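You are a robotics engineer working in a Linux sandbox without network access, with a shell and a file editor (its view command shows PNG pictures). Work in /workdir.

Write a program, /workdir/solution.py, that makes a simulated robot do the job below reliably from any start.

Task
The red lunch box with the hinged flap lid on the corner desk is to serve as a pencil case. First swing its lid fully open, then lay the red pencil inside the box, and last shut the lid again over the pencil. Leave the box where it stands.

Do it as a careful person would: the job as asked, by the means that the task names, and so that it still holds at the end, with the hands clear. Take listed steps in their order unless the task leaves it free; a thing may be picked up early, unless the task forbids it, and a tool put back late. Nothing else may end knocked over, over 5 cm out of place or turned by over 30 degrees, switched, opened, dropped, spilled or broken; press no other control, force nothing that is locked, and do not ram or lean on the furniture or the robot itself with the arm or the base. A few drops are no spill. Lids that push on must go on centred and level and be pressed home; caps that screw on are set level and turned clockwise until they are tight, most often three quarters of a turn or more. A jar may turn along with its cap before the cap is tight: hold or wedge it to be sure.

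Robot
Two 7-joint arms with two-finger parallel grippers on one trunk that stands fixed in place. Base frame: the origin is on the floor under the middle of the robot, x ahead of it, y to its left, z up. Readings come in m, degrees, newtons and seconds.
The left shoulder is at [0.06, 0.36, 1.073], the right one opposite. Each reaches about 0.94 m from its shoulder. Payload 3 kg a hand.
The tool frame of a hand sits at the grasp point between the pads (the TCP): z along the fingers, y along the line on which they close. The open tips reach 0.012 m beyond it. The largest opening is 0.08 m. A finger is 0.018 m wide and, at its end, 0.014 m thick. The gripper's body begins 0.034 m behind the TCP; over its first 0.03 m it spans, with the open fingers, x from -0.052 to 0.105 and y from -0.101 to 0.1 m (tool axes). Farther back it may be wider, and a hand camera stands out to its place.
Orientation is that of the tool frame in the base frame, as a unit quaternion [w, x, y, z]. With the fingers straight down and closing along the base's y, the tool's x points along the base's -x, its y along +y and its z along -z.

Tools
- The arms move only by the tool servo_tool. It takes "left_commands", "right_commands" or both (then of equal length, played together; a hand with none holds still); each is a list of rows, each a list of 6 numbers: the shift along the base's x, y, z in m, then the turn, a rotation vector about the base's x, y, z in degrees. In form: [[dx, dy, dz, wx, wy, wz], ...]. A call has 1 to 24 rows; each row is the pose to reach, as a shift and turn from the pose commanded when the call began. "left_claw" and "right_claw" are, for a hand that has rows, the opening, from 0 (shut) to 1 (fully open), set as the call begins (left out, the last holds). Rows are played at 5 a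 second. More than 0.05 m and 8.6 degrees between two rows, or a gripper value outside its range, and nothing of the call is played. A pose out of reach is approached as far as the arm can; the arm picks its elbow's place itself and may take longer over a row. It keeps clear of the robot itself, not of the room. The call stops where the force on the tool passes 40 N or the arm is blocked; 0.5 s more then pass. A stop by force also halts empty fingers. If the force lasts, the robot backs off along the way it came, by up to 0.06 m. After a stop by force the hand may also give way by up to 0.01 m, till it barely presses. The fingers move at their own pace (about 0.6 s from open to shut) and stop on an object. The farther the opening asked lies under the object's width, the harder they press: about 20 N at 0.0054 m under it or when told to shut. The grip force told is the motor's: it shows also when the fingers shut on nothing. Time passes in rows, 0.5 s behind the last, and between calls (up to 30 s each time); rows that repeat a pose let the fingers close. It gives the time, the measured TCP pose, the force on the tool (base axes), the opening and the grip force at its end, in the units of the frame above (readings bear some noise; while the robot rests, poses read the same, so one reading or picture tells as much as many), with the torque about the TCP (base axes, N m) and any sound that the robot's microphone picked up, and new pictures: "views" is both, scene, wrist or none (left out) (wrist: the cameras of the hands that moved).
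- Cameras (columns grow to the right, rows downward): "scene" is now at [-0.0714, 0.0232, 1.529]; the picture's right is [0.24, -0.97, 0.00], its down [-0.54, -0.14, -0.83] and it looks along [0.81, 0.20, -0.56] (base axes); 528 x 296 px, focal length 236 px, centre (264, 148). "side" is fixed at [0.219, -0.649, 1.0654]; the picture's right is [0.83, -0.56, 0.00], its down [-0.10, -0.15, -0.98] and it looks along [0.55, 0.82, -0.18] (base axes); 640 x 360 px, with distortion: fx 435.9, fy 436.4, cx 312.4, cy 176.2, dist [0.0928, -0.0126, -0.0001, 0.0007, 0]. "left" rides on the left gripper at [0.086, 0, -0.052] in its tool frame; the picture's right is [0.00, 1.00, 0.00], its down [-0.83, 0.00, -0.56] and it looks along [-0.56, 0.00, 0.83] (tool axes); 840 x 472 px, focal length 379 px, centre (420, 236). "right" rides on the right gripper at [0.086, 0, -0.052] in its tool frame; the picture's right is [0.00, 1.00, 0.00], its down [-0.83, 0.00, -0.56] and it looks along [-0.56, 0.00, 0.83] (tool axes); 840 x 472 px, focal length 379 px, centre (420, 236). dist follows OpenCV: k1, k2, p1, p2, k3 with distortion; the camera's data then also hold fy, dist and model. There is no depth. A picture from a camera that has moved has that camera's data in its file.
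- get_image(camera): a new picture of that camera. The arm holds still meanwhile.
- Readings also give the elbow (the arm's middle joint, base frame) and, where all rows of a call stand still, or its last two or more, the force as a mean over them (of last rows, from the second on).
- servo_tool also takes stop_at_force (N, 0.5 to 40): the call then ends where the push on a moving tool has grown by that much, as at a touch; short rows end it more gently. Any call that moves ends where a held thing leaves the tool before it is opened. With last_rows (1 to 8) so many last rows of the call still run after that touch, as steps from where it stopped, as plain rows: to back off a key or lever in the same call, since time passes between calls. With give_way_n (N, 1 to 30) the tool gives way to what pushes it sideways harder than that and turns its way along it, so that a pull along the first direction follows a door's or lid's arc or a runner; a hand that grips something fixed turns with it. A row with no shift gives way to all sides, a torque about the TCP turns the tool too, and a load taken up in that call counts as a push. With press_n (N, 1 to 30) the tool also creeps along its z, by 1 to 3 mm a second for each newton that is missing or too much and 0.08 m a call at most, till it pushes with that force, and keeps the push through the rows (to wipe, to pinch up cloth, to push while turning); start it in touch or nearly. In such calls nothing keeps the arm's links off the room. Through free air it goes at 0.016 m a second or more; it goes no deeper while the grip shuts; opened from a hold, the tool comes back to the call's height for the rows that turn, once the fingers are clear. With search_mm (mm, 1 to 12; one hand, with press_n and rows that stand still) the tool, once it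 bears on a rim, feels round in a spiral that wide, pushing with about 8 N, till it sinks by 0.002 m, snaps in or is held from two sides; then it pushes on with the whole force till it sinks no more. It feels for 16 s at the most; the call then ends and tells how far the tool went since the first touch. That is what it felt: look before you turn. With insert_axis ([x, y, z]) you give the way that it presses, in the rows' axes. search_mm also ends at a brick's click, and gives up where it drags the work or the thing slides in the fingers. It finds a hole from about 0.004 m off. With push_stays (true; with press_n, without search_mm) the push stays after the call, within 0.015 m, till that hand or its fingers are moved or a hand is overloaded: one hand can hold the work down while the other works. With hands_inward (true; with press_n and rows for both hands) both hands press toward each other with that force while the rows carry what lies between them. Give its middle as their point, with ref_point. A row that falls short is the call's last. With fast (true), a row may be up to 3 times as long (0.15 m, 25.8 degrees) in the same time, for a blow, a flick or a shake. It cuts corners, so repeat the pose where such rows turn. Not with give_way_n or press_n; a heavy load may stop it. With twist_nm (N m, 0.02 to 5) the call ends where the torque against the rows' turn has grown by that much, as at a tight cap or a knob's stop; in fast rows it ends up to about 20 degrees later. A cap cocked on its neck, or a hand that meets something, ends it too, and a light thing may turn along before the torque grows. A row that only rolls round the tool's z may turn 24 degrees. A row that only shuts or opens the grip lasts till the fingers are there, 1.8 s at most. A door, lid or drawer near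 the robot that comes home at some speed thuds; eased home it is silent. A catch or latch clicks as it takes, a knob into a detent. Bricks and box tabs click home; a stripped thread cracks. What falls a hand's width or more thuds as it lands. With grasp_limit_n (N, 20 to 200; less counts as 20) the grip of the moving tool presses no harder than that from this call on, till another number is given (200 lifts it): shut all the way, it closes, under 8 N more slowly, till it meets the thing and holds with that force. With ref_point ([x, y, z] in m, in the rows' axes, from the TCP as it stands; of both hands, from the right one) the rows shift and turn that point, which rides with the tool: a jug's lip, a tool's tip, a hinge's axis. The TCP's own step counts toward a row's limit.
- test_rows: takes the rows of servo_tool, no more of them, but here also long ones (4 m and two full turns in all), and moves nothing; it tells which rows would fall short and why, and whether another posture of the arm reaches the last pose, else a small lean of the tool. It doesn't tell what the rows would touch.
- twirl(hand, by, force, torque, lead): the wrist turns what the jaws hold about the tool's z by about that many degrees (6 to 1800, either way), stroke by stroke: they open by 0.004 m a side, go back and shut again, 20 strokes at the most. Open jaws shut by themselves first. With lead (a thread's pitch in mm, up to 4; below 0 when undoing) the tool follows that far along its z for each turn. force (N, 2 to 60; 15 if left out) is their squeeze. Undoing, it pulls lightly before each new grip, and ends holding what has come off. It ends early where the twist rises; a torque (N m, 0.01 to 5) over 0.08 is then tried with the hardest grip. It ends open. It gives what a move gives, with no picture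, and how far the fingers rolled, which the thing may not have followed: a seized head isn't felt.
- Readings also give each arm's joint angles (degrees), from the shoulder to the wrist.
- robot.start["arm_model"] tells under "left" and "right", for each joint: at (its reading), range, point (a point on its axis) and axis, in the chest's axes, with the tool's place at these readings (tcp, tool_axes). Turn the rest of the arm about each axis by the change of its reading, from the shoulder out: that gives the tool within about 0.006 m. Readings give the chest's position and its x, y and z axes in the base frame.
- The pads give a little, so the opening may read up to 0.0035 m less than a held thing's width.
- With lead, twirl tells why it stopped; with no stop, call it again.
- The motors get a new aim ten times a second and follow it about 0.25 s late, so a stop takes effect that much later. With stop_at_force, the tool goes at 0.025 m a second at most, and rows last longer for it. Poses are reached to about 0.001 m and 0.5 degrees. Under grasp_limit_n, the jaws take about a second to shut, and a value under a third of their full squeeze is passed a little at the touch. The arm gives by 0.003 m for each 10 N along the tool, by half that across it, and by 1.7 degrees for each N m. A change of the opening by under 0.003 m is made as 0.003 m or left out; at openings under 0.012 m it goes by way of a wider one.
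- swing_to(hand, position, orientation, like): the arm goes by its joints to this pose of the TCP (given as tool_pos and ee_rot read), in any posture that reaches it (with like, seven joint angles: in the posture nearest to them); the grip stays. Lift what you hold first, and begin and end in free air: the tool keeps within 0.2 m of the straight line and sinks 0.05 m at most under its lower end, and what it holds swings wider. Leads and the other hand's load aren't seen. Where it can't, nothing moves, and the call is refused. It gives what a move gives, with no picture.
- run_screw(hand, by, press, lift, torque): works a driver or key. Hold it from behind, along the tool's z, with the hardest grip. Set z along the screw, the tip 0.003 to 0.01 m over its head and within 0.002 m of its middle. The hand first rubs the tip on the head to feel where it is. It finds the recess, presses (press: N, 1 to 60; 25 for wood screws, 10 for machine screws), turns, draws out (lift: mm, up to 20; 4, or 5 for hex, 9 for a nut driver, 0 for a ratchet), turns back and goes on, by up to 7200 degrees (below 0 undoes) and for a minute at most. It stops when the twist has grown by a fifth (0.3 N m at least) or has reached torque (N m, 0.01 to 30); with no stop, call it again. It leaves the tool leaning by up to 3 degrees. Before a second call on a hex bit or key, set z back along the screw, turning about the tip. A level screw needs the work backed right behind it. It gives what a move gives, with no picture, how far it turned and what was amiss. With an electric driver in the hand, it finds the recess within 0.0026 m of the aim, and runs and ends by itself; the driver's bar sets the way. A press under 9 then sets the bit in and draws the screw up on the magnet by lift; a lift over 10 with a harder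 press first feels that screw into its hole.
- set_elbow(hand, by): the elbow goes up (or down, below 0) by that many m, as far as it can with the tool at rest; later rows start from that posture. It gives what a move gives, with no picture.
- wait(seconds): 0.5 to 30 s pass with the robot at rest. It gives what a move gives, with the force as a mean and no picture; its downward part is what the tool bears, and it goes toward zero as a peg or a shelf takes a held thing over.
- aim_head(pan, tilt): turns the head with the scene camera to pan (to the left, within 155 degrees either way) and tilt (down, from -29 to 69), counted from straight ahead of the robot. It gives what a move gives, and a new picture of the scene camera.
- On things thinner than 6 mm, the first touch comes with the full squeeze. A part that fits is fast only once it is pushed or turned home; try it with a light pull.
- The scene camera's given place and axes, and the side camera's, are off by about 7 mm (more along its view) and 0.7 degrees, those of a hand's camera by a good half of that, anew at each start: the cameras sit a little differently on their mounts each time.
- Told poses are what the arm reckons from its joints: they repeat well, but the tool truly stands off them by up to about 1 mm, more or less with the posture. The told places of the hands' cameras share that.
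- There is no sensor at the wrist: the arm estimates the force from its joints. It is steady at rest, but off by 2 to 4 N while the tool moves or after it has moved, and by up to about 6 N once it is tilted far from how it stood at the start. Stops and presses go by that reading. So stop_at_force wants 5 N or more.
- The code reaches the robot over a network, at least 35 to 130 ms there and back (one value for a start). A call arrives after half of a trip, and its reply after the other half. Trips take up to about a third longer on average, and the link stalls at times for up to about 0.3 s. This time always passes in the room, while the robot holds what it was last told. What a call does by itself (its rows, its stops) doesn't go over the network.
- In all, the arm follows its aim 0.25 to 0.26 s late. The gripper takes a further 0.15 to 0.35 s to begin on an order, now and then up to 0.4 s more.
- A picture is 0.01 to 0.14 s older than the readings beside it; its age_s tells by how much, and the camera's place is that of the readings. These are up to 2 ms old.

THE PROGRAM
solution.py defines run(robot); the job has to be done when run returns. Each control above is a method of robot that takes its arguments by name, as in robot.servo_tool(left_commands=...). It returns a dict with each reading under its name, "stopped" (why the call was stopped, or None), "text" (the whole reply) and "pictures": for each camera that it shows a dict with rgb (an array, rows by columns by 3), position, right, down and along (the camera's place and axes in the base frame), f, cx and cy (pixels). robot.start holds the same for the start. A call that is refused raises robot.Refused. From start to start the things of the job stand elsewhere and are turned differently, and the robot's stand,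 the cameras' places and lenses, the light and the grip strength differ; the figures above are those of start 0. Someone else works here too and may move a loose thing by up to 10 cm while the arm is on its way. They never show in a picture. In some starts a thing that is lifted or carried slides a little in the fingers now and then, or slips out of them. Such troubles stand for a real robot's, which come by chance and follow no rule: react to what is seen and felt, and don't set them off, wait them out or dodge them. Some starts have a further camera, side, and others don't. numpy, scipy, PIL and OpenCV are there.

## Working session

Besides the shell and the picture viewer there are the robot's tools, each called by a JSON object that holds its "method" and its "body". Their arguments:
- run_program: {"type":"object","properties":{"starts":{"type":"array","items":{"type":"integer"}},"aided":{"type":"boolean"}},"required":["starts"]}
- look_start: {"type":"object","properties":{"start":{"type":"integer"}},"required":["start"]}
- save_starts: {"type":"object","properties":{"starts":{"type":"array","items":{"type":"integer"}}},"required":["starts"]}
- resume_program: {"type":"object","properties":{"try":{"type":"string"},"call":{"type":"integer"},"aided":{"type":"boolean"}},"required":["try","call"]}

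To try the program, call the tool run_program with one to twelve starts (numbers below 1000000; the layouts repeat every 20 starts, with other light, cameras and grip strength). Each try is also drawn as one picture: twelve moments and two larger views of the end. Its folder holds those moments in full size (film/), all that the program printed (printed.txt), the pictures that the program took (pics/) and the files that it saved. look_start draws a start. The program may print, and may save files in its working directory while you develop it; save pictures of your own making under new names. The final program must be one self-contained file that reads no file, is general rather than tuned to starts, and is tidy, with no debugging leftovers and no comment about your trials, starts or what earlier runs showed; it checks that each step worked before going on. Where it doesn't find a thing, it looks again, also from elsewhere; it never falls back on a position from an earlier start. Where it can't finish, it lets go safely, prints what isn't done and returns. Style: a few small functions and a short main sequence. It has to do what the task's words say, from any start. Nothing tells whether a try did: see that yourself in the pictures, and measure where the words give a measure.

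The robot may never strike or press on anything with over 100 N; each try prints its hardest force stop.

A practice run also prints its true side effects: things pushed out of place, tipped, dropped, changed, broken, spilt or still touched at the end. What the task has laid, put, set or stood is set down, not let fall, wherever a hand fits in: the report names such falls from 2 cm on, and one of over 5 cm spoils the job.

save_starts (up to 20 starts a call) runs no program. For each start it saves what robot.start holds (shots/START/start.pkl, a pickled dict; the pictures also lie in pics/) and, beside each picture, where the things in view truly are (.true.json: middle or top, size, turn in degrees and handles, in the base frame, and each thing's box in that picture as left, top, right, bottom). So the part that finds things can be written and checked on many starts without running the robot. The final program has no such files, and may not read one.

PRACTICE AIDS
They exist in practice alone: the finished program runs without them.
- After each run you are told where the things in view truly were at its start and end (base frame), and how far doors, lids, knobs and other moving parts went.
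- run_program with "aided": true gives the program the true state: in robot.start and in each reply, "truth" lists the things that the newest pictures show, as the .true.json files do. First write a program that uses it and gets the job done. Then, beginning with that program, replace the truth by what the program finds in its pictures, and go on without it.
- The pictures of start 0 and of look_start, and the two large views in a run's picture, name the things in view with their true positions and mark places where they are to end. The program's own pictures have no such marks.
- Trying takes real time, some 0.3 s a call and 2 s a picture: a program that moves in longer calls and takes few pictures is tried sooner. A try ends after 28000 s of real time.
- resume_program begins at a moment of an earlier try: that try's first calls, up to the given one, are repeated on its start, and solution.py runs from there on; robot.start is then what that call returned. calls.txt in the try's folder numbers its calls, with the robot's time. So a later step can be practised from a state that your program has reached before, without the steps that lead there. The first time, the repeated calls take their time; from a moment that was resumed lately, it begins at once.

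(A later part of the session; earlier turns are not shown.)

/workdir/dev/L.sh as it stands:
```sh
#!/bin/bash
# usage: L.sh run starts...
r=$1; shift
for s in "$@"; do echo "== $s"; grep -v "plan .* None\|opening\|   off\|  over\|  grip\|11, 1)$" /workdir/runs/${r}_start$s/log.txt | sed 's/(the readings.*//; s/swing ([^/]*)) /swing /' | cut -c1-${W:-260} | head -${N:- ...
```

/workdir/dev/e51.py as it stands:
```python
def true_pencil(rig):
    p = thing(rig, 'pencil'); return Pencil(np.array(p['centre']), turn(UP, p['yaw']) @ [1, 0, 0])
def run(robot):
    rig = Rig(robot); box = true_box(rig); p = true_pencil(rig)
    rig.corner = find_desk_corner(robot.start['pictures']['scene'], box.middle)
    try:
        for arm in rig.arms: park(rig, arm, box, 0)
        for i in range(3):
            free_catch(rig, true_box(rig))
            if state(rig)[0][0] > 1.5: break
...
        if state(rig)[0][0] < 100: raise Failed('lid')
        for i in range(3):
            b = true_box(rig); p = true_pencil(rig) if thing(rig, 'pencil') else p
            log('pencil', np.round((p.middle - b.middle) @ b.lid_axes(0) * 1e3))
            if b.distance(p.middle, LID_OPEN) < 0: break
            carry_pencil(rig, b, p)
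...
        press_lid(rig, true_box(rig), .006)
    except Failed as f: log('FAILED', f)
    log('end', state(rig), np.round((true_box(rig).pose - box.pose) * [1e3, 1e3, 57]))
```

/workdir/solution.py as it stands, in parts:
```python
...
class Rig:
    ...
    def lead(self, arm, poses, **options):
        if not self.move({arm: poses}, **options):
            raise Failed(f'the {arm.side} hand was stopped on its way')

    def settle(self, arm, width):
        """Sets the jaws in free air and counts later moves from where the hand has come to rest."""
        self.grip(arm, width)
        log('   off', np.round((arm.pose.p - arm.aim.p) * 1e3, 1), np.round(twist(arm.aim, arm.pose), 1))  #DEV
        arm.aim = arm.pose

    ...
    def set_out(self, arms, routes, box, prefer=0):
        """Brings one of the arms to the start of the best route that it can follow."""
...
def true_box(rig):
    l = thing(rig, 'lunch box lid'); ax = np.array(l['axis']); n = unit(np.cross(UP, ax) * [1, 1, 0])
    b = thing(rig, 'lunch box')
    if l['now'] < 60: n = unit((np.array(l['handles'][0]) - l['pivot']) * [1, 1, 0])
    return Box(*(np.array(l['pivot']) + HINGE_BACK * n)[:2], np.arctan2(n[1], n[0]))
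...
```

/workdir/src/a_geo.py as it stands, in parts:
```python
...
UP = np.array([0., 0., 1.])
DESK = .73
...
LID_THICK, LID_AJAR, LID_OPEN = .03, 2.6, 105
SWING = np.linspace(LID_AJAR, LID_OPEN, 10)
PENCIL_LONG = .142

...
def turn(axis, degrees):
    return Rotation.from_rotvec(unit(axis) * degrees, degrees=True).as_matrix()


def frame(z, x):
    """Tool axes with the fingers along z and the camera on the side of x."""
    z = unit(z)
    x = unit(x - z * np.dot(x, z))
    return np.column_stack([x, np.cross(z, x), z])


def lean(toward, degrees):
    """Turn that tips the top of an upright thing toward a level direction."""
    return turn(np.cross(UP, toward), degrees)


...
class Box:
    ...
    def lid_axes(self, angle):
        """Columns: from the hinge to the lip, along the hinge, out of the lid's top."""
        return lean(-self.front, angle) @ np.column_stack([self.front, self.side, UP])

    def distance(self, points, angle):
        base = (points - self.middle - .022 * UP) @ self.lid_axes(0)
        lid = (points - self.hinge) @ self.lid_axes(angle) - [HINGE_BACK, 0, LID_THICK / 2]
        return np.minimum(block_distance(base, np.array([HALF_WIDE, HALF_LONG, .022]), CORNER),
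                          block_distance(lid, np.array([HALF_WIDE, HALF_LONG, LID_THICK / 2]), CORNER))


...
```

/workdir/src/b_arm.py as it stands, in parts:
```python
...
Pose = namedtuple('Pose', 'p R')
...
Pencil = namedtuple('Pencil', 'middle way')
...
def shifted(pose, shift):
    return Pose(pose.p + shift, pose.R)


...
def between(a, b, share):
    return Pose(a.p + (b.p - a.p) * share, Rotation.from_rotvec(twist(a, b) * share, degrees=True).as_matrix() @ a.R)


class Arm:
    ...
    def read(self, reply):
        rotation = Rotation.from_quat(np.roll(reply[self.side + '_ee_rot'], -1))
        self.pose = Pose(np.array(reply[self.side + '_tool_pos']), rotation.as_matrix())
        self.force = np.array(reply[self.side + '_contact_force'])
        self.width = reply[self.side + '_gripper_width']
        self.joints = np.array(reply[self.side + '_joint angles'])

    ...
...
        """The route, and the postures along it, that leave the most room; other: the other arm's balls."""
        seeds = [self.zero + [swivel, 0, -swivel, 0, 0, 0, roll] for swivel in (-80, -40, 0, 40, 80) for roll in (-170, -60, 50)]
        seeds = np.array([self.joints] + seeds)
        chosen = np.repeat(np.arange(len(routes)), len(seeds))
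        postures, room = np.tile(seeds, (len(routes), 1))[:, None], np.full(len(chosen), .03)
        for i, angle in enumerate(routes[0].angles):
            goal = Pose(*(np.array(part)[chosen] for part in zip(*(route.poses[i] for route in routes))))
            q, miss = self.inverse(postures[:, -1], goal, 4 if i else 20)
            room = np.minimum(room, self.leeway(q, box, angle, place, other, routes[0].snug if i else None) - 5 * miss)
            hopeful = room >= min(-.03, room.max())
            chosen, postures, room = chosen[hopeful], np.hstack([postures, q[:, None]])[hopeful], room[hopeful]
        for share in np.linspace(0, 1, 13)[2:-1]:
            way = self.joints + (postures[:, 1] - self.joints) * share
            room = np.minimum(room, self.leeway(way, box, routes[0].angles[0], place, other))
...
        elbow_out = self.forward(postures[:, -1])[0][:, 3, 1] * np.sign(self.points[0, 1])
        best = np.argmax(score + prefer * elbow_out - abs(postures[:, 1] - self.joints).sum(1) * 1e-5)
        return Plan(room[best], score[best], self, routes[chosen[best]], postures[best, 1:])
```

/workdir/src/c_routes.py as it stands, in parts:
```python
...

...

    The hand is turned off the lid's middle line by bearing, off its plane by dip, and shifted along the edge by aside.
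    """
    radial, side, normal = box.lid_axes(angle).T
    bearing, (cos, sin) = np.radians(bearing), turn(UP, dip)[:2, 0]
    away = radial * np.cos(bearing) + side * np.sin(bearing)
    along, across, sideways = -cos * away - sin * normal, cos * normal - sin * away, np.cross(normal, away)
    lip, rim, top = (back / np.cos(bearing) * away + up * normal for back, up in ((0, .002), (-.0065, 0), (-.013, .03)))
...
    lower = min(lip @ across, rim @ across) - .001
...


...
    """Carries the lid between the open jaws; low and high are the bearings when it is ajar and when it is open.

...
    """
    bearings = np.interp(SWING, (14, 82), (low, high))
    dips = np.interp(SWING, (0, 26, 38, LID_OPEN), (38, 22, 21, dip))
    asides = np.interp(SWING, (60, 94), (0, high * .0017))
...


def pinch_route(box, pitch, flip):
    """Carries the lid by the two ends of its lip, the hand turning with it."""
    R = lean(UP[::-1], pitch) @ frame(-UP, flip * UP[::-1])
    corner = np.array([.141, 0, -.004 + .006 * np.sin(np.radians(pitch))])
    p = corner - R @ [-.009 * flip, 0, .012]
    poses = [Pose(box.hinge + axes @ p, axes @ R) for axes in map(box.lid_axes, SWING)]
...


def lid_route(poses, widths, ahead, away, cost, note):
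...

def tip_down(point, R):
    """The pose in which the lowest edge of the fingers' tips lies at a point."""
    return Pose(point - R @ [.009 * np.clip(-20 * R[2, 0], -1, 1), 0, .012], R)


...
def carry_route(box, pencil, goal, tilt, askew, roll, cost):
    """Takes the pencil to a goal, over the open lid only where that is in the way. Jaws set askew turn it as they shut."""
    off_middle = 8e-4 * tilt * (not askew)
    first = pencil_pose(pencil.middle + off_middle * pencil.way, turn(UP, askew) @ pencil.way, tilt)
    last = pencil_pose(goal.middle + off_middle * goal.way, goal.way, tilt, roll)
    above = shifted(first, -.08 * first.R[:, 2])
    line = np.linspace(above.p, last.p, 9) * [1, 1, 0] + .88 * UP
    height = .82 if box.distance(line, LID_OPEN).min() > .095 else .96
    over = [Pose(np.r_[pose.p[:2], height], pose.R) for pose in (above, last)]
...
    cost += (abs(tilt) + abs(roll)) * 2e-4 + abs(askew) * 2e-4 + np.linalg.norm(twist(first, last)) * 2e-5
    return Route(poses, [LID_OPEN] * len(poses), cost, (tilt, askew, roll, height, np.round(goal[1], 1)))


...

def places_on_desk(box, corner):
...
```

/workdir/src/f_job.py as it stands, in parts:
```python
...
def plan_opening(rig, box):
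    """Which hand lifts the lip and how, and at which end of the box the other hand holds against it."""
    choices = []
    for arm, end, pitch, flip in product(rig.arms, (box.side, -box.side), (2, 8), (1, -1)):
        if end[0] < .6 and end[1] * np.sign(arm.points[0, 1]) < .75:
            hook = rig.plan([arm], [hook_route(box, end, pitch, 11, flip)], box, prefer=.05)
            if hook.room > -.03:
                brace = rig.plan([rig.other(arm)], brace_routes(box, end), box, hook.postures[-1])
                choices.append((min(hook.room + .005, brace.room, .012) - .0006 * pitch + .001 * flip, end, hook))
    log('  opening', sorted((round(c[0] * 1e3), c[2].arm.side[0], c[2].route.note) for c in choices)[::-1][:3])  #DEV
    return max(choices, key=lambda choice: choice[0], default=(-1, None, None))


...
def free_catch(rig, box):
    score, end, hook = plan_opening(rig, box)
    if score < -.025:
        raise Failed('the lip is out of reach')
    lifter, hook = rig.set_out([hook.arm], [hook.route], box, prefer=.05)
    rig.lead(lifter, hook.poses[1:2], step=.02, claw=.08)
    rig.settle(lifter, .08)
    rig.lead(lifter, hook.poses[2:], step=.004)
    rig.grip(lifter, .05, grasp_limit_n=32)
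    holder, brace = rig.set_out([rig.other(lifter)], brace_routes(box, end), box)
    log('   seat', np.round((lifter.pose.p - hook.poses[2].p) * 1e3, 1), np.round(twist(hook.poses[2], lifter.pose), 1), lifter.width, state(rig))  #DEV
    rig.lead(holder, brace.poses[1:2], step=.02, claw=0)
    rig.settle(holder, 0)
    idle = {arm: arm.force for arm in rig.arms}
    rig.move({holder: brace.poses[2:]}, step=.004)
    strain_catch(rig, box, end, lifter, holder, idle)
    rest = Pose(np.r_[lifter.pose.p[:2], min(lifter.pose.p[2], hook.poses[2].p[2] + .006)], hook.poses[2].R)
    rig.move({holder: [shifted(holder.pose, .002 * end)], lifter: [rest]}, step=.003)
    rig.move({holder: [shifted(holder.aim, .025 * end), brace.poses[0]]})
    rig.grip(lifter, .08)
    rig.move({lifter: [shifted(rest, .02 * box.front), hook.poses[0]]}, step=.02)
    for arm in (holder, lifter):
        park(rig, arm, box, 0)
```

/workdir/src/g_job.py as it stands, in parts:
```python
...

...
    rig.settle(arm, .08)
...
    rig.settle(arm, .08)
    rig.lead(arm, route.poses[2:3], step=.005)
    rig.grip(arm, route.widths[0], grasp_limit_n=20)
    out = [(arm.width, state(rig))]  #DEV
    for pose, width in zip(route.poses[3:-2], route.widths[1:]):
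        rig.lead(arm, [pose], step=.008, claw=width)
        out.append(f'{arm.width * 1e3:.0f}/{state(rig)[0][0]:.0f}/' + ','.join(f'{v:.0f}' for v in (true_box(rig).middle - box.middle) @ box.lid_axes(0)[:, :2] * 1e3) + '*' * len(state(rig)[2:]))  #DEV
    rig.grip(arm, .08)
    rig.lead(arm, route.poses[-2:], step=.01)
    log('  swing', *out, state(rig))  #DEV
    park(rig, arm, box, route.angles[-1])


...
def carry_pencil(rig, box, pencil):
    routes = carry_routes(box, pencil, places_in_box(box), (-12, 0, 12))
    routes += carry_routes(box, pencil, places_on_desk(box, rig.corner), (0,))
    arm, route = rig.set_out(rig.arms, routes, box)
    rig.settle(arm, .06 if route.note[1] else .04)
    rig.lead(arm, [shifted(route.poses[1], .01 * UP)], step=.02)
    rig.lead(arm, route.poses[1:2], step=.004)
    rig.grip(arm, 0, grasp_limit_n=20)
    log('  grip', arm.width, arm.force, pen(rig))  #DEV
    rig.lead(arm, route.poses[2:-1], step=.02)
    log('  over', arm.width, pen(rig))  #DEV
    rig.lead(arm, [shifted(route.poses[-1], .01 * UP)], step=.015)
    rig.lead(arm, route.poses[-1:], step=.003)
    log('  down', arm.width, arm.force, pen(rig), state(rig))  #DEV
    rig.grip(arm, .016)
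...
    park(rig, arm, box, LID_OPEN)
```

```bash
cd /workdir; python3 - <<'E'
s=open('src/c_routes.py').read()
i=s.index('def fork_pose');j=s.index('def tip_down')
s=s[:i]+'''def fork_pose(box, angle, bearing, dip, aside, depth, flip):
    """Jaws astride the lid's front edge, the lower one by depth under the lip, and the opening that leaves a little play.

    The hand is turned off the lid's middle line by bearing, off its plane by dip, and shifted along the edge by aside.
    """
    radial, side, normal = box.lid_axes(angle).T
    bearing, (cos, sin) = np.radians(bearing), turn(UP, dip)[:2, 0]
    away = radial * np.cos(bearing) + side * np.sin(bearing)
    along, across, sideways = -cos * away - sin * normal, cos * normal - sin * away, np.cross(normal, away)
    lip, rim, top = (back / np.cos(bearing) * away + up * normal for back, up in ((0, .002), (-.0065, 0), (-.013, .03)))
    tips = max(lip @ along + depth, top @ along + .014)
    lower = min(lip @ across, rim @ across) - .001
    upper = max(top @ across, (LID_THICK + tips * sin) / cos) + .007
    p = box.hinge + .1465 * radial + aside * side + (tips - .012) * along + (lower + upper) / 2 * across
    return Pose(p - .009 * np.sign(bearing) * sideways, frame(along, flip * sideways)), upper - lower


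def fork_route(box, shutting, low, high, dip, flip):
    """Carries the lid between the open jaws; low and high are the bearings when it is ajar and when it is open.

    The box is light, so the fingers slide along the lid only where that does not drag it.
    """
    bearings = np.interp(SWING, (14, 82), (low, high))
    dips = np.interp(SWING, (0, 26, 38, LID_OPEN), (38, 22, 21, dip))
    asides = np.interp(SWING, (60, 94), (0, high * .0017))
    depths = np.interp(SWING, (3, 26), (.0105, .022)) if shutting else np.interp(SWING, (26, 48, 71), (.0105, .018, .022))
    poses, widths = zip(*(fork_pose(box, *stage, flip) for stage in zip(SWING, bearings, dips, asides, depths)))
    cost = abs(low) * 4e-4 + abs(high) * 3e-4 + max(-dip, 0) * 4e-4
    return lid_route(poses, widths, .02 * box.front, -poses[-1].R[:, 2], cost, (low, high, dip, flip))


def pinch_route(box, pitch, flip):
    """Carries the lid by the two ends of its lip, the hand turning with it."""
    R = lean(UP[::-1], pitch) @ frame(-UP, flip * UP[::-1])
    corner = np.array([.141, 0, -.004 + .006 * np.sin(np.radians(pitch))])
    p = corner - R @ [-.009 * flip, 0, .012]
    poses = [Pose(box.hinge + axes @ p, axes @ R) for axes in map(box.lid_axes, SWING)]
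    return lid_route(poses, [.05] * len(SWING), .008 * box.front, UP, abs(pitch - 5) * 1e-4 - .015, (pitch, flip))


def lid_route(poses, widths, ahead, away, cost, note):
    """A swing of the lid with the way in from ahead of the lip and the way out when it is open."""
    before = [shifted(poses[0], ahead + .07 * UP), shifted(poses[0], ahead)]
    after = [shifted(poses[-1], .025 * away), shifted(poses[-1], .07 * away)]
    return Route([*before, *poses, *after], np.pad(SWING, 2, 'edge'), cost, note, widths=widths)


def lid_routes(box, shutting):
    forks = product((-12, 0, 12), (-35, -18, 0, 18, 35), (-48, -32, -15, 5), (1, -1))
    routes = [fork_route(box, shutting, *shape) for shape in forks]
    routes += [pinch_route(box, *shape) for shape in product((0, 5, 15, 30, 45), (1, -1))]
    order = slice(None, None, -1 if shutting else 1)
    return [route._replace(poses=route.poses[order], angles=route.angles[order], widths=route.widths[order]) for route in routes]


'''+s[j:]
s=s.replace("""    poses = [above, first, above] + [between(*over, share) for share in np.linspace(0, 1, 5)] + [last]
""","""    poses = [above, first, between(first, above, .5), above, between(above, over[0], .5)]
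    poses += [between(*over, share) for share in np.linspace(0, 1, 7)] + [between(over[1], last, .5), last]
""")
i=s.index('def places_on_desk')
s=s[:i]+'''def places_on_desk(box, corner):
    """Near the desk's front edge and clear of the lid, from where either hand can take the pencil on."""
    spots = np.array([[corner[0] + .09, box.middle[1] + apart, DESK + .0045] for apart in np.arange(.2, .36, .01)])
    spot = spots[np.argmax(box.distance(spots + .14 * UP, LID_OPEN) > .14)]
    return [(spot, np.array(way), .04) for way in ([1., 0, 0], [0, 1., 0])]
'''
open('src/c_routes.py','w').write(s)
b=open('src/b_arm.py').read().replace("snug width'","snug widths'").replace("score = room - np.array","score = np.minimum(room, 6 * room) - np.array"); open('src/b_arm.py','w').write(b)
a=open('src/a_geo.py').read().replace("FORK_WIDTH, PENCIL_LONG = .056, .142","PENCIL_LONG = .142"); open('src/a_geo.py','w').write(a)
g=open('src/g_job.py').read()
g=g.replace("route.width,","route.widths[0],").replace("for pose in route.poses[3:-2]:","for pose, width in zip(route.poses[3:-2], route.widths[1:]):").replace("[pose], step=.008)","[pose], step=.008, claw=width)")
g=g.replace("def swing_lid(rig, box, routes):\n    arm, route = rig.set_out(rig.arms, routes, box)","def swing_lid(rig, box, shutting):\n    arm, route = rig.set_out(rig.arms, lid_routes(box, shutting), box)")
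g=g.replace("""    rig.lead(arm, route.poses[1:2], step=.02, claw=.08)
    rig.settle(arm, .08)
    rig.lead(arm, route.poses[2:3], step=.005)""","""    rig.settle(arm, .08)
    rig.lead(arm, route.poses[1:2], step=.015)
    rig.settle(arm, .08)
    rig.lead(arm, route.poses[2:3], step=.005)""").replace("rig.lead(arm, route.poses[-2:-1], step=.015)","rig.lead(arm, route.poses[-2:-4:-1], step=.015)")
open('src/g_job.py','w').write(g)
f=open('src/f_job.py').read().replace("grasp_limit_n=24","grasp_limit_n=32").replace("min(hook.score + .005, brace.score, .012)","min(hook.room + .005, brace.room, .012)").replace("if hook.score > -.03","if hook.room > -.03"); open('src/f_job.py','w').write(f)
e=open('dev/e51.py').read().replace("lid_routes(true_box(rig)))\n        if","False)\n        if").replace("[backward(r) for r in lid_routes(true_box(rig))]","True"); open('dev/e51.py','w').write(e)
E
bash dev/build.sh; cat dev/e51.py >> solution.py; grep -n "swing_lid" solution.py
```

```text
557:def swing_lid(rig, box, shutting):
632:        swing_lid(rig, true_box(rig), False)
639:        swing_lid(rig, true_box(rig), True)
```

{"method": "run_program", "body": {"starts": [20,21,22,24,33,37], "aided": true}}

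```text
start 20: the program ran to its end; ended at 45 s after 26 calls; force stops 0; side effects: none; picture: runs/071_start20/film.png
truly, at the start (base frame, m): lunch box lid middle [0.753, -0.151, 0.797], turned to -0.0 degrees (shut 0.0, open 105.0); pencil middle [0.686, 0.051, 0.734], turned -30.0 degrees; circuit sketch middle [0.657, 0.114, 0.73], its own corners [[0.549, 0.132, 0.73], [0.631, 0.008, 0.73], [0.764, 0.096, 0.73], [0.683, 0.22, 0.73]], 100% lying open; mug cover middle [0.915, 0.129, 0.834], turned 0.0 degrees; memory card box middle [0.769, 0.281, 0.741], turned 20.0 degrees; coaster middle [0.769, 0.281, 0.732], turned 0.0 degrees; mug middle [0.897, 0.132, 0.773], turned 170.0 degrees; test wire middle [0.884, 0.134, 0.731]
truly, at the end (base frame, m): lunch box lid middle [0.749, -0.15, 0.801], turned to 2.6 degrees (shut 0.0, open 105.0); pencil middle [0.686, 0.051, 0.734], turned -30.0 degrees; circuit sketch middle [0.657, 0.114, 0.73], its own corners [[0.549, 0.132, 0.73], [0.631, 0.008, 0.73], [0.764, 0.096, 0.73], [0.683, 0.22, 0.73]], 100% lying open
truly, parts that move: lunch box lid turns from 0 (shut) to 105 (open) degrees: -0 at the start, -0 to 3.2 on the way, 2.6 at the end; office chair seat turns from 0 (shut) to 360 (open) degrees: -0 at the start, -0 to -0 on the way, -0 at the end
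FAILED no hand finds a way there
end ((2.6, [0.745, -0.077, 0.775]), None) [-4. -0. -0.]

start 21: the program ran to its end; ended at 179 s after 88 calls; force stops 0; side effects: none; picture: runs/071_start21/film.png
truly, at the start (base frame, m): lunch box lid middle [0.865, -0.106, 0.797], turned to -0.0 degrees (shut 0.0, open 105.0); pencil middle [0.752, 0.128, 0.734], turned -142.0 degrees; circuit sketch middle [0.757, 0.114, 0.73], its own corners [[0.649, 0.132, 0.731], [0.731, 0.008, 0.73], [0.864, 0.096, 0.73], [0.783, 0.22, 0.731]], 100% lying open; memory card box middle [0.869, 0.281, 0.741], turned 20.0 degrees; coaster middle [0.869, 0.281, 0.732], turned 0.0 degrees
truly, at the end (base frame, m): lunch box lid middle [0.867, -0.094, 0.797], turned to -0.0 degrees (shut 0.0, open 105.0); pencil middle [0.864, -0.118, 0.738], turned 176.0 degrees
truly, parts that move: lunch box lid turns from 0 (shut) to 105 (open) degrees: -0 at the start, -0 to 105 on the way, -0 at the end; office chair seat turns from 0 (shut) to 360 (open) degrees: -0 at the start, -0 to -0 on the way, -0 at the end
end ((-0.0, [0.879, -0.021, 0.775]), None) [ 2. 12. -4.]

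start 22: the program ran to its end; ended at 175 s after 93 calls; force stops 1, the hardest at 40 N; side effects: none; picture: runs/071_start22/film.png
truly, at the start (base frame, m): lunch box lid middle [0.753, -0.111, 0.797], turned to -0.0 degrees (shut 0.0, open 105.0); pencil middle [0.744, 0.097, 0.734], turned 57.0 degrees; circuit sketch middle [0.707, 0.114, 0.73], its own corners [[0.599, 0.132, 0.73], [0.681, 0.008, 0.73], [0.814, 0.096, 0.73], [0.733, 0.22, 0.73]], 100% lying open
truly, at the end (base frame, m): lunch box lid middle [0.756, -0.101, 0.801], turned to 2.6 degrees (shut 0.0, open 105.0); pencil middle [0.754, -0.117, 0.738], turned 133.0 degrees
truly, parts that move: lunch box lid turns from 0 (shut) to 105 (open) degrees: -0 at the start, -0 to 105 on the way, 2.6 at the end; office chair seat turns from 0 (shut) to 360 (open) degrees: -0 at the start, -0 to -0 on the way, -0 at the end
end ((2.6, [0.777, -0.032, 0.775]), None) [ 2.  8. -1.]

start 24: the program ran to its end; ended at 157 s after 77 calls; force stops 1, the hardest at 45 N; side effects: lunch box tipped; lunch box was pushed out of place; lunch box lid is still touched; picture: runs/071_start24/film.png
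truly, at the start (base frame, m): lunch box lid middle [0.786, -0.193, 0.797], turned to -0.0 degrees (shut 0.0, open 105.0); pencil middle [0.761, 0.075, 0.734], turned 92.0 degrees; circuit sketch middle [0.707, 0.064, 0.73], its own corners [[0.599, 0.082, 0.73], [0.681, -0.042, 0.73], [0.814, 0.046, 0.73], [0.733, 0.17, 0.731]], 100% lying open; memory card box middle [0.819, 0.231, 0.741], turned 20.0 degrees
truly, at the end (base frame, m): lunch box lid middle [0.722, -0.193, 0.787], turned to 58.7 degrees (shut 0.0, open 105.0); pencil middle [0.623, -0.214, 0.741], turned -77.0 degrees; lunch box top [0.599, -0.221, 0.793], turned -77.0 degrees; timing sketch middle [0.713, -0.178, 0.73], its own corners [[0.691, -0.33, 0.73], [0.841, -0.263, 0.73], [0.735, -0.026, 0.73], [0.584, -0.093, 0.731]], 100% lying open; lunch box middle [0.615, -0.217, 0.799], turned -77.0 degrees; pen middle [0.971, -0.3, 0.734], turned 0.0 degrees; circuit sketch middle [0.707, 0.064, 0.73], its own corners [[0.6, 0.083, 0.73], [0.68, -0.041, 0.73], [0.815, 0.045, 0.73], [0.735, 0.17, 0.73]], 100% lying open; test wire middle [0.934, 0.084, 0.731]; mug cover middle [0.965, 0.079, 0.834], turned 0.0 degrees; mug middle [0.947, 0.082, 0.773], turned 170.0 degrees; fleece wrap middle [0.868, -0.562, 0.79], its own corners [[1.167, -0.641, 0.765], [0.685, -0.287, 0.658], [0.791, -0.548, 0.42], [1.068, -0.683, 0.594]], 17% lying open; memory card box middle [0.819, 0.231, 0.741], turned 20.0 degrees; coaster middle [0.819, 0.231, 0.732], turned 0.0 degrees
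truly, parts that move: lunch box lid turns from 0 (shut) to 105 (open) degrees: -0 at the start, -0 to 105 on the way, 58.7 at the end; office chair seat turns from 0 (shut) to 360 (open) degrees: -0 at the start, -0 to -0 on the way, -0 at the end
FAILED the right hand was stopped on its way
end ((59.1, [0.661, -0.206, 0.742]), (-77.0, '>15')) [-59.   2. 178.]

start 33: the program ran to its end; ended at 207 s after 101 calls; force stops 0; side effects: none; picture: runs/071_start33/film.png
truly, at the start (base frame, m): lunch box lid middle [0.771, -0.162, 0.797], turned to -0.0 degrees (shut 0.0, open 105.0); pencil middle [0.767, 0.085, 0.734], turned -50.0 degrees; circuit sketch middle [0.707, 0.064, 0.73], its own corners [[0.599, 0.082, 0.73], [0.681, -0.042, 0.73], [0.814, 0.046, 0.73], [0.733, 0.17, 0.731]], 100% lying open; memory card box middle [0.819, 0.231, 0.741], turned 20.0 degrees; coaster middle [0.819, 0.231, 0.732], turned 0.0 degrees
truly, at the end (base frame, m): lunch box lid middle [0.775, -0.15, 0.797], turned to -0.0 degrees (shut 0.0, open 105.0); pencil middle [0.775, -0.157, 0.738], turned -41.0 degrees
truly, parts that move: lunch box lid turns from 0 (shut) to 105 (open) degrees: -0 at the start, -0 to 105 on the way, -0 at the end; office chair seat turns from 0 (shut) to 360 (open) degrees: -0 at the start, -0 to -0 on the way, -0 at the end
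end ((-0.0, [0.789, -0.077, 0.775]), None) [ 5. 12. -0.]

start 37: the program ran to its end; ended at 184 s after 95 calls; force stops 1, the hardest at 40 N; side effects: none; picture: runs/071_start37/film.png
truly, at the start (base frame, m): lunch box lid middle [0.837, -0.017, 0.797], turned to -0.0 degrees (shut 0.0, open 105.0); pencil middle [0.678, 0.291, 0.734], turned 18.0 degrees; circuit sketch middle [0.707, 0.214, 0.73], its own corners [[0.599, 0.232, 0.73], [0.681, 0.108, 0.73], [0.814, 0.196, 0.73], [0.733, 0.32, 0.73]], 100% lying open; timing sketch middle [0.762, -0.018, 0.73], its own corners [[0.741, -0.171, 0.73], [0.891, -0.102, 0.73], [0.782, 0.134, 0.73], [0.633, 0.065, 0.731]], 100% lying open
truly, at the end (base frame, m): lunch box lid middle [0.825, -0.023, 0.797], turned to -0.0 degrees (shut 0.0, open 105.0); pencil middle [0.813, 0.002, 0.738], turned 1.0 degrees
truly, parts that move: lunch box lid turns from 0 (shut) to 105 (open) degrees: -0 at the start, -0 to 105 on the way, -0 at the end; office chair seat turns from 0 (shut) to 360 (open) degrees: -0 at the start, -0 to -0 on the way, -0 at the end
end ((-0.0, [0.827, -0.097, 0.775]), None) [-12.  -6.   0.]
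```

```bash
cd /workdir; sed -i 's/\\|   off/\\|   seat\\|  press\\|  down\\|   off/' dev/L.sh; W=200 dev/L.sh 071 20 21 22 24 33 37
```

```text
== 20
  plan left 0.014 (40, 32, 9)
    2,-1/1/0/-0.0 12,1/3/1/0.0 12,5/5/0/0.1 16,7/4/6/3.2 0.0581 ((3.2, [0.75, -0.078, 0.775]), (1.0, 0))
  plan right -0.011 (12, 0, 5, -1)
  plan right -0.011 (12, -18, 5, -1)
  plan right -0.011 (12, 0, -15, -1)
  plan right -0.011 (12, -18, 5, 1)
FAILED no hand finds a way there
end ((2.6, [0.745, -0.077, 0.775]), None) [-4. -0. -0.]
== 21
  plan left 0.012 (40, 32, 9)
    1,-1/-0/0/-0.0 11,2/3/0/0.0 14,6/6/-0/0.0 18,7/5/6/3.2 0.0583 ((3.2, [0.874, -0.034, 0.775]), (-7.0, 0))
  plan right 0.018 (0, -35, -15, 1)
  swing 47/12/-4,-1 44/22/-9,2 44/33/-9,2 44/44/-9,2 41/55/-9,2 41/67/-9,2 38/82/-9,2 38/94/-9,2 35/105/-9,2 ((105.0, [0.87, -0.024, 0.774]), (-3.0, 0))
pencil [-217. -125.    4.]
  plan right 0.001 (-32, 0, 0, 0.96, array([ 1., -0.,  0.]))
pencil [27.  2.  8.]
  plan right 0.018 (0, -35, -15, 1)
  swing 35/97/0,-0 38/86/0,-0 38/73/0,-0 41/59/0,-0 44/48/-1,-1 47/36/-1,-1 47/24/-1,-1 50/13/-2,-3 50/3/-2,-3 ((2.6, [0.877, -0.024, 0.775]), (-9.0, 0))
  plan right 0.03 (180, 15)
end ((-0.0, [0.879, -0.021, 0.775]), None) [ 2. 12. -4.]
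== 22
  plan left 0.024 (34, 10, 7)
   !! stopped in row 2 (left hand): the force on the tool passed its limit at 40 N 
    2,-0/-0/0/-0.0 9,1/-0/0/0.0 13,8/4/0/0.0 19,11/7/0/0.1 23,14/11/1/0.1 26,18/14/2/0.1 27,18/14/2/0.1 27,19/15/4/0.2 0.059 ((3.9, [0.778, -0.046, 0.775]), (-18.0, 0))
  plan right 0.004 (0, -35, 5, -1)
  swing 47/12/-3,0 44/21/-12,3 44/32/-12,3 44/43/-12,3 44/54/-12,3 44/65/-12,3 41/79/-12,3 41/92/-12,4 41/103/-12,3 ((105.0, [0.774, -0.032, 0.775]), (-15.0, 0))
pencil [-188.  -61.    4.]
  plan left -0.003 (14, 50, -12, 0.96, array([-0.7,  0.7, -0. ]))
pencil [13.  2.  8.]
  plan right 0.007 (0, -18, -15, -1)
  swing 35/97/1,1 38/86/1,0 38/74/1,2 41/60/1,2 44/48/1,1 47/37/1,1 47/25/1,1 50/14/1,0 50/3/-1,-0 ((2.6, [0.777, -0.033, 0.775]), (-17.0, 0))
  plan right 0.03 (180, 0)
end ((2.6, [0.777, -0.032, 0.775]), None) [ 2.  8. -1.]
== 24
  plan left 0.024 (34, 10, 7)
    2,2/0/0/-0.0 6,1/1/-0/-0.0 13,4/4/-0/0.1 16,9/8/-0/0.2 20,14/3/6/3.0 0.0596 ((3.0, [0.862, -0.179, 0.775]), (-79.0, 0))
  plan right 0.017 (0, 0, -48, -1)
  swing 47/12/-3,-1 44/24/-3,-1 44/33/-7,0 41/45/-7,0 38/56/-7,1 35/64/-7,0 32/74/-7,0 28/93/-7,0 23/105/-5,0 ((105.0, [0.866, -0.173, 0.775]), (-78.0, 0))
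pencil [ -18. -264.    4.]
  plan right 0.014 (-14, -50, 0, 0.82, array([ 0.2, -1. ,  0. ]))
pencil [27.  1.  8.]
  plan right 0.017 (0, 0, -48, 1)
   !! stopped in row 4 (right hand): the force on the tool passed its limit at 45 N 
FAILED the right hand was stopped on its way
end ((59.1, [0.661, -0.206, 0.742]), (-77.0, '>15')) [-59.   2. 178.]
== 33
  plan left 0.023 (34, 10, 7)
    5,1/0/-1/-0.0 11,2/3/0/0.0 13,7/4/1/0.1 18,10/0/6/2.8 0.0598 ((2.8, [0.787, -0.091, 0.775]), (-12.0, 0))
  plan right 0.012 (0, -18, 5, -1)
  swing 47/12/-3,-1 44/22/-8,2 44/34/-8,1 44/45/-8,2 44/56/-8,2 44/67/-8,1 41/81/-8,1 41/94/-8,1 41/105/-8,1 ((105.0, [0.788, -0.083, 0.774]), (-10.0, 0))
pencil [-232.  -51.    4.]
  plan left 0.001 (0, -50, 0, 0.82, array([0., 1., 0.]))
pencil [-267. -145.    4.]
  plan right 0.016 (-16, 0, 0, 0.96, array([-0.8,  0.6, -0. ]))
pencil [10. -0.  8.]
  plan right 0.018 (0, -18, 5, -1)
  swing 40/97/1,-1 40/86/1,-1 43/75/2,-1 43/60/2,-1 46/48/1,-0 46/37/1,-1 46/25/0,-1 49/14/0,-2 49/3/-2,-2 ((2.6, [0.787, -0.081, 0.775]), (-11.0, 0))
  plan right 0.03 (270, 0)
end ((-0.0, [0.789, -0.077, 0.775]), None) [ 5. 12. -0.]
== 37
  plan right 0.01 (40, 32, 9)
   !! stopped in row 3 (right hand): the force on the tool passed its limit at 40 N 
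    2,1/0/1/-0.0 9,2/2/1/0.0 16,8/3/1/0.0 21,10/5/0/0.1 25,14/9/1/0.4 26,14/13/3/2.0 28,18/13/3/2.3 29,20/12/5/2.5 29,20/13/5/2.6 27,18/14/5/2.6 0.0581 ((3.7, [0.843, -0.085, 0.775]), (-177.0, 0))
  plan left 0.012 (0, 35, -32, 1)
  swing 46/13/-3,1 44/24/-3,-0 44/36/-3,-0 44/46/-3,1 40/58/-3,0 36/71/-3,-0 36/85/-3,1 33/99/-0,-1 30/105/-5,2 ((105.0, [0.827, -0.093, 0.775]), (180.0, 0))
pencil [313. 149.   4.]
  plan left 0.014 (16, 0, 0, 0.82, array([-1.,  0.,  0.]))
pencil [29. 10.  8.]
  plan left 0.014 (0, 35, -15, -1)
  swing 35/96/-1,1 38/85/-1,-0 38/74/-1,-0 41/59/-1,-0 44/48/-1,-0 48/36/-1,-0 48/25/-1,-0 48/14/-2,1 51/3/-2,1 ((2.6, [0.828, -0.095, 0.775]), (-178.0, 0))
  plan left 0.027 (90, 15)
end ((-0.0, [0.827, -0.097, 0.775]), None) [-12.  -6.   0.]
```

```bash
cd /workdir; ls; wc -l src/*.py; cat src/a_geo.py src/b_arm.py
```

```text
__pycache__
dev
pics
runs
shots
solution.py
src
start0
   85 src/a_geo.py
  116 src/b_arm.py
  136 src/c_routes.py
   49 src/d_see.py
   98 src/e_move.py
   68 src/f_job.py
   50 src/g_job.py
   19 src/z_dev.py
  621 total
"""Open the red lunch box, lay the red pencil in it and shut it again."""
from collections import namedtuple
from itertools import product

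import cv2
import numpy as np
from scipy.optimize import least_squares
from scipy.spatial.transform import Rotation

UP = np.array([0., 0., 1.])
DESK = .73
HINGE_Z, HINGE_BACK = .775, .071      # height of the hinge; how far it lies behind the box's middle
HALF_LONG, HALF_WIDE, CORNER = .105, .069, .03
LID_THICK, LID_AJAR, LID_OPEN = .03, 2.6, 105
SWING = np.linspace(LID_AJAR, LID_OPEN, 10)
PENCIL_LONG = .142


class Failed(Exception):
    """A step that could not be done."""


# ---------------------------------------------------------------- geometry

def unit(v):
    return np.asarray(v, float) / np.linalg.norm(v)


def turn(axis, degrees):
    return Rotation.from_rotvec(unit(axis) * degrees, degrees=True).as_matrix()


def frame(z, x):
    """Tool axes with the fingers along z and the camera on the side of x."""
    z = unit(z)
    x = unit(x - z * np.dot(x, z))
    return np.column_stack([x, np.cross(z, x), z])


def lean(toward, degrees):
    """Turn that tips the top of an upright thing toward a level direction."""
    return turn(np.cross(UP, toward), degrees)


def block_distance(points, half, corner=0.):
    """Distance of points from a block about the origin whose upright edges are rounded."""
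    d = abs(points) - half + [corner, corner, 0]
    side = np.linalg.norm(np.maximum(d[..., :2], 0), axis=-1) + np.minimum(d[..., :2].max(-1), 0) - corner
    return np.hypot(np.maximum(side, 0), np.maximum(d[..., 2], 0)) + np.minimum(np.maximum(side, d[..., 2]), 0)


def rod_distance(points, a, b):
    along = np.clip((points - a) @ (b - a) / np.dot(b - a, b - a), 0, 1)
    return np.linalg.norm(points - a - along[..., None] * (b - a), axis=-1)


class Box:
    """Where the box stands: front points from the hinge to the lip, side along the hinge."""

    def __init__(self, x, y, heading):
        self.pose = np.array([x, y, heading])
        self.front = np.array([np.cos(heading), np.sin(heading), 0])
        self.side = np.cross(UP, self.front)
        self.middle = np.array([x, y, DESK])
        self.hinge = np.array([x, y, HINGE_Z]) - HINGE_BACK * self.front

    def lid_axes(self, angle):
        """Columns: from the hinge to the lip, along the hinge, out of the lid's top."""
        return lean(-self.front, angle) @ np.column_stack([self.front, self.side, UP])

    def distance(self, points, angle):
        base = (points - self.middle - .022 * UP) @ self.lid_axes(0)
        lid = (points - self.hinge) @ self.lid_axes(angle) - [HINGE_BACK, 0, LID_THICK / 2]
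        return np.minimum(block_distance(base, np.array([HALF_WIDE, HALF_LONG, .022]), CORNER),
                          block_distance(lid, np.array([HALF_WIDE, HALF_LONG, LID_THICK / 2]), CORNER))


def room_distance(points, corner):
    """Distance from the desk top and the furniture around it, which is placed from the desk's near left corner."""
    p = points - corner
    monitor = block_distance(p - [.49, -.12, .53], np.array([.355, .12, .22]))
    mug = rod_distance(p, np.array([.35, -.36, 0]), np.array([.35, -.36, .06])) - .075
    fleece = rod_distance(p, np.array([.06, -.77, -.03]), np.array([.5, -1.17, .2])) - .04
    chair = rod_distance(p, np.array([.28, -1.04, .15]), np.array([.56, -1.2, .22])) - .09
    return np.minimum.reduce([p[..., 2], monitor, mug, fleece, chair])


# ---------------------------------------------------------------- arms

# Balls (x, y, z, radius in the tool frame) that fill the palm, the camera and the wrist.
HAND = np.array([[0, y, z, r] for y in (-.08, -.04, 0, .04, .08) for z, r in ((-.056, .02), (-.08, .025))]
                + [[-.036, 0, -.064, .02], [.096, 0, -.066, .02], [.055, 0, -.085, .012],
                   [0, -.065, -.125, .028], [0, .065, -.125, .028]]
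                + [[0, 0, z, .048] for z in (-.14, -.19, -.245)])
FINGERS = np.array([[0, y, -.006, .02] for y in (-.045, 0, .045)])
RADII = np.r_[[.085] * 4, [.07] * 4, [.06] * 2, HAND[:, 3], FINGERS[:, 3]]
BERTH = RADII + .015 * (np.arange(len(RADII)) < 10)    # the links keep wider of the other arm than the hand does
WRIST_REACH = .719

Pose = namedtuple('Pose', 'p R')
Route = namedtuple('Route', 'poses angles cost note snug widths', defaults=[0, None, .008, None])    # angles: of the lid, pose by pose
Pencil = namedtuple('Pencil', 'middle way')
Plan = namedtuple('Plan', 'room score arm route postures')


def shifted(pose, shift):
    return Pose(pose.p + shift, pose.R)


def twist(a, b):
    return Rotation.from_matrix(b.R @ a.R.T).as_rotvec(degrees=True)


def between(a, b, share):
    return Pose(a.p + (b.p - a.p) * share, Rotation.from_rotvec(twist(a, b) * share, degrees=True).as_matrix() @ a.R)


class Arm:
    """One arm: its kinematics for many postures at once, its readings and its commanded pose."""

    def __init__(self, start, side):
        model, chest = start['arm_model'][side], np.array(start['chest position'])
        self.side = side
        self.zero, self.axes = np.array(model['at']), np.array(model['axis'])
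        self.low, self.high = np.array(model['range']).T
        self.points = chest + model['point']
        self.tool = Pose(chest + model['tcp'], np.array(model['tool_axes']).T)
        self.read(start)
        self.aim = self.pose

    def read(self, reply):
        rotation = Rotation.from_quat(np.roll(reply[self.side + '_ee_rot'], -1))
        self.pose = Pose(np.array(reply[self.side + '_tool_pos']), rotation.as_matrix())
        self.force = np.array(reply[self.side + '_contact_force'])
        self.width = reply[self.side + '_gripper_width']
        self.joints = np.array(reply[self.side + '_joint angles'])

    def forward(self, q):
        R, shift = np.tile(np.eye(3), (len(q), 1, 1)), np.zeros((len(q), 3))
        points, axes = [], []
        for point, axis, angles in zip(self.points, self.axes, (q - self.zero).T):
            points.append(R @ point + shift)
            axes.append(R @ axis)
            R = R @ Rotation.from_rotvec(np.outer(angles, axis), degrees=True).as_matrix()
            shift = points[-1] - R @ point
        return np.stack(points, 1), np.stack(axes, 1), Pose(R @ self.tool.p + shift, R @ self.tool.R)

    def inverse(self, q, goal, rounds):
        """Postures that reach the goals with the least motion from q, and how far they miss."""
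        for _ in range(rounds):
            points, axes, tool = self.forward(q)
            twist = Rotation.from_matrix(goal.R @ tool.R.transpose(0, 2, 1)).as_rotvec()
            miss = np.hstack([goal.p - tool.p, .2 * twist])
            J = np.concatenate([np.cross(axes, tool.p[:, None] - points), .2 * axes], 2)
            step = np.degrees(J @ np.linalg.solve(J.transpose(0, 2, 1) @ J + 1e-4 * np.eye(6), miss[..., None]))
            q = np.clip(q + step[..., 0] / np.maximum(1, abs(step).max(1) / 25), self.low, self.high)
        return q, np.linalg.norm(miss, axis=1)

    def balls(self, q):
        """Middles of the balls that fill the arm; their sizes are RADII."""
        points, axes, tool = self.forward(q)
        shoulder, elbow, wrist = points[:, 1], points[:, 3], points[:, 5]
        links = [shoulder + (elbow - shoulder) * s for s in (0, .33, .67, 1)]
        links += [elbow + (wrist - elbow) * s for s in (.25, .5, .75, 1)]
        links += [wrist + axes[:, 5] * s for s in (-.055, .055)]
        hand = tool.p[:, None] + np.vstack([HAND, FINGERS])[:, :3] @ tool.R.transpose(0, 2, 1)
        return np.concatenate([np.stack(links, 1), hand], 1)

    def leeway(self, q, box, angle, place, other, snug=None):
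        """Room left in each posture, in m; the hand may come close only where it is not to stay free."""
        balls = self.balls(q)
        body = slice(-len(FINGERS) if snug else None)
        reach = WRIST_REACH - np.linalg.norm(balls[:, 7] - balls[:, 0], axis=1)
        joint = np.minimum(q - self.low, self.high - q).min(1)
        pillar = rod_distance(balls[:, 6:], self.points[0] - .4 * UP, self.points[0]) - RADII[6:] - .12
        folded = np.linalg.norm(balls[:, 10:, None] - balls[:, None, 2:6], axis=3) - RADII[10:, None] - RADII[2:6]
        apart = np.linalg.norm(balls[:, body, None] - other, axis=3) - BERTH[body, None] - BERTH
        room = (room_distance(balls, place) - RADII)[:, body]
        near = (box.distance(balls, angle) - RADII)[:, body]
        return np.minimum.reduce([2 * reach, joint / 500, pillar.min(1), folded.min((1, 2)) + .02, apart.min((1, 2)),
                                  room.min(1), near.min(1) + (snug or -.005)])

    def plan(self, routes, box, place, other, prefer=0):
        """The route, and the postures along it, that leave the most room; other: the other arm's balls."""
        seeds = [self.zero + [swivel, 0, -swivel, 0, 0, 0, roll] for swivel in (-80, -40, 0, 40, 80) for roll in (-170, -60, 50)]
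        seeds = np.array([self.joints] + seeds)
        chosen = np.repeat(np.arange(len(routes)), len(seeds))
        postures, room = np.tile(seeds, (len(routes), 1))[:, None], np.full(len(chosen), .03)
        for i, angle in enumerate(routes[0].angles):
            goal = Pose(*(np.array(part)[chosen] for part in zip(*(route.poses[i] for route in routes))))
            q, miss = self.inverse(postures[:, -1], goal, 4 if i else 20)
            room = np.minimum(room, self.leeway(q, box, angle, place, other, routes[0].snug if i else None) - 5 * miss)
            hopeful = room >= min(-.03, room.max())
            chosen, postures, room = chosen[hopeful], np.hstack([postures, q[:, None]])[hopeful], room[hopeful]
        for share in np.linspace(0, 1, 13)[2:-1]:
            way = self.joints + (postures[:, 1] - self.joints) * share
            room = np.minimum(room, self.leeway(way, box, routes[0].angles[0], place, other))
        score = np.minimum(room, 6 * room) - np.array([route.cost for route in routes])[chosen]
        elbow_out = self.forward(postures[:, -1])[0][:, 3, 1] * np.sign(self.points[0, 1])
        best = np.argmax(score + prefer * elbow_out - abs(postures[:, 1] - self.joints).sum(1) * 1e-5)
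        return Plan(room[best], score[best], self, routes[chosen[best]], postures[best, 1:])
```

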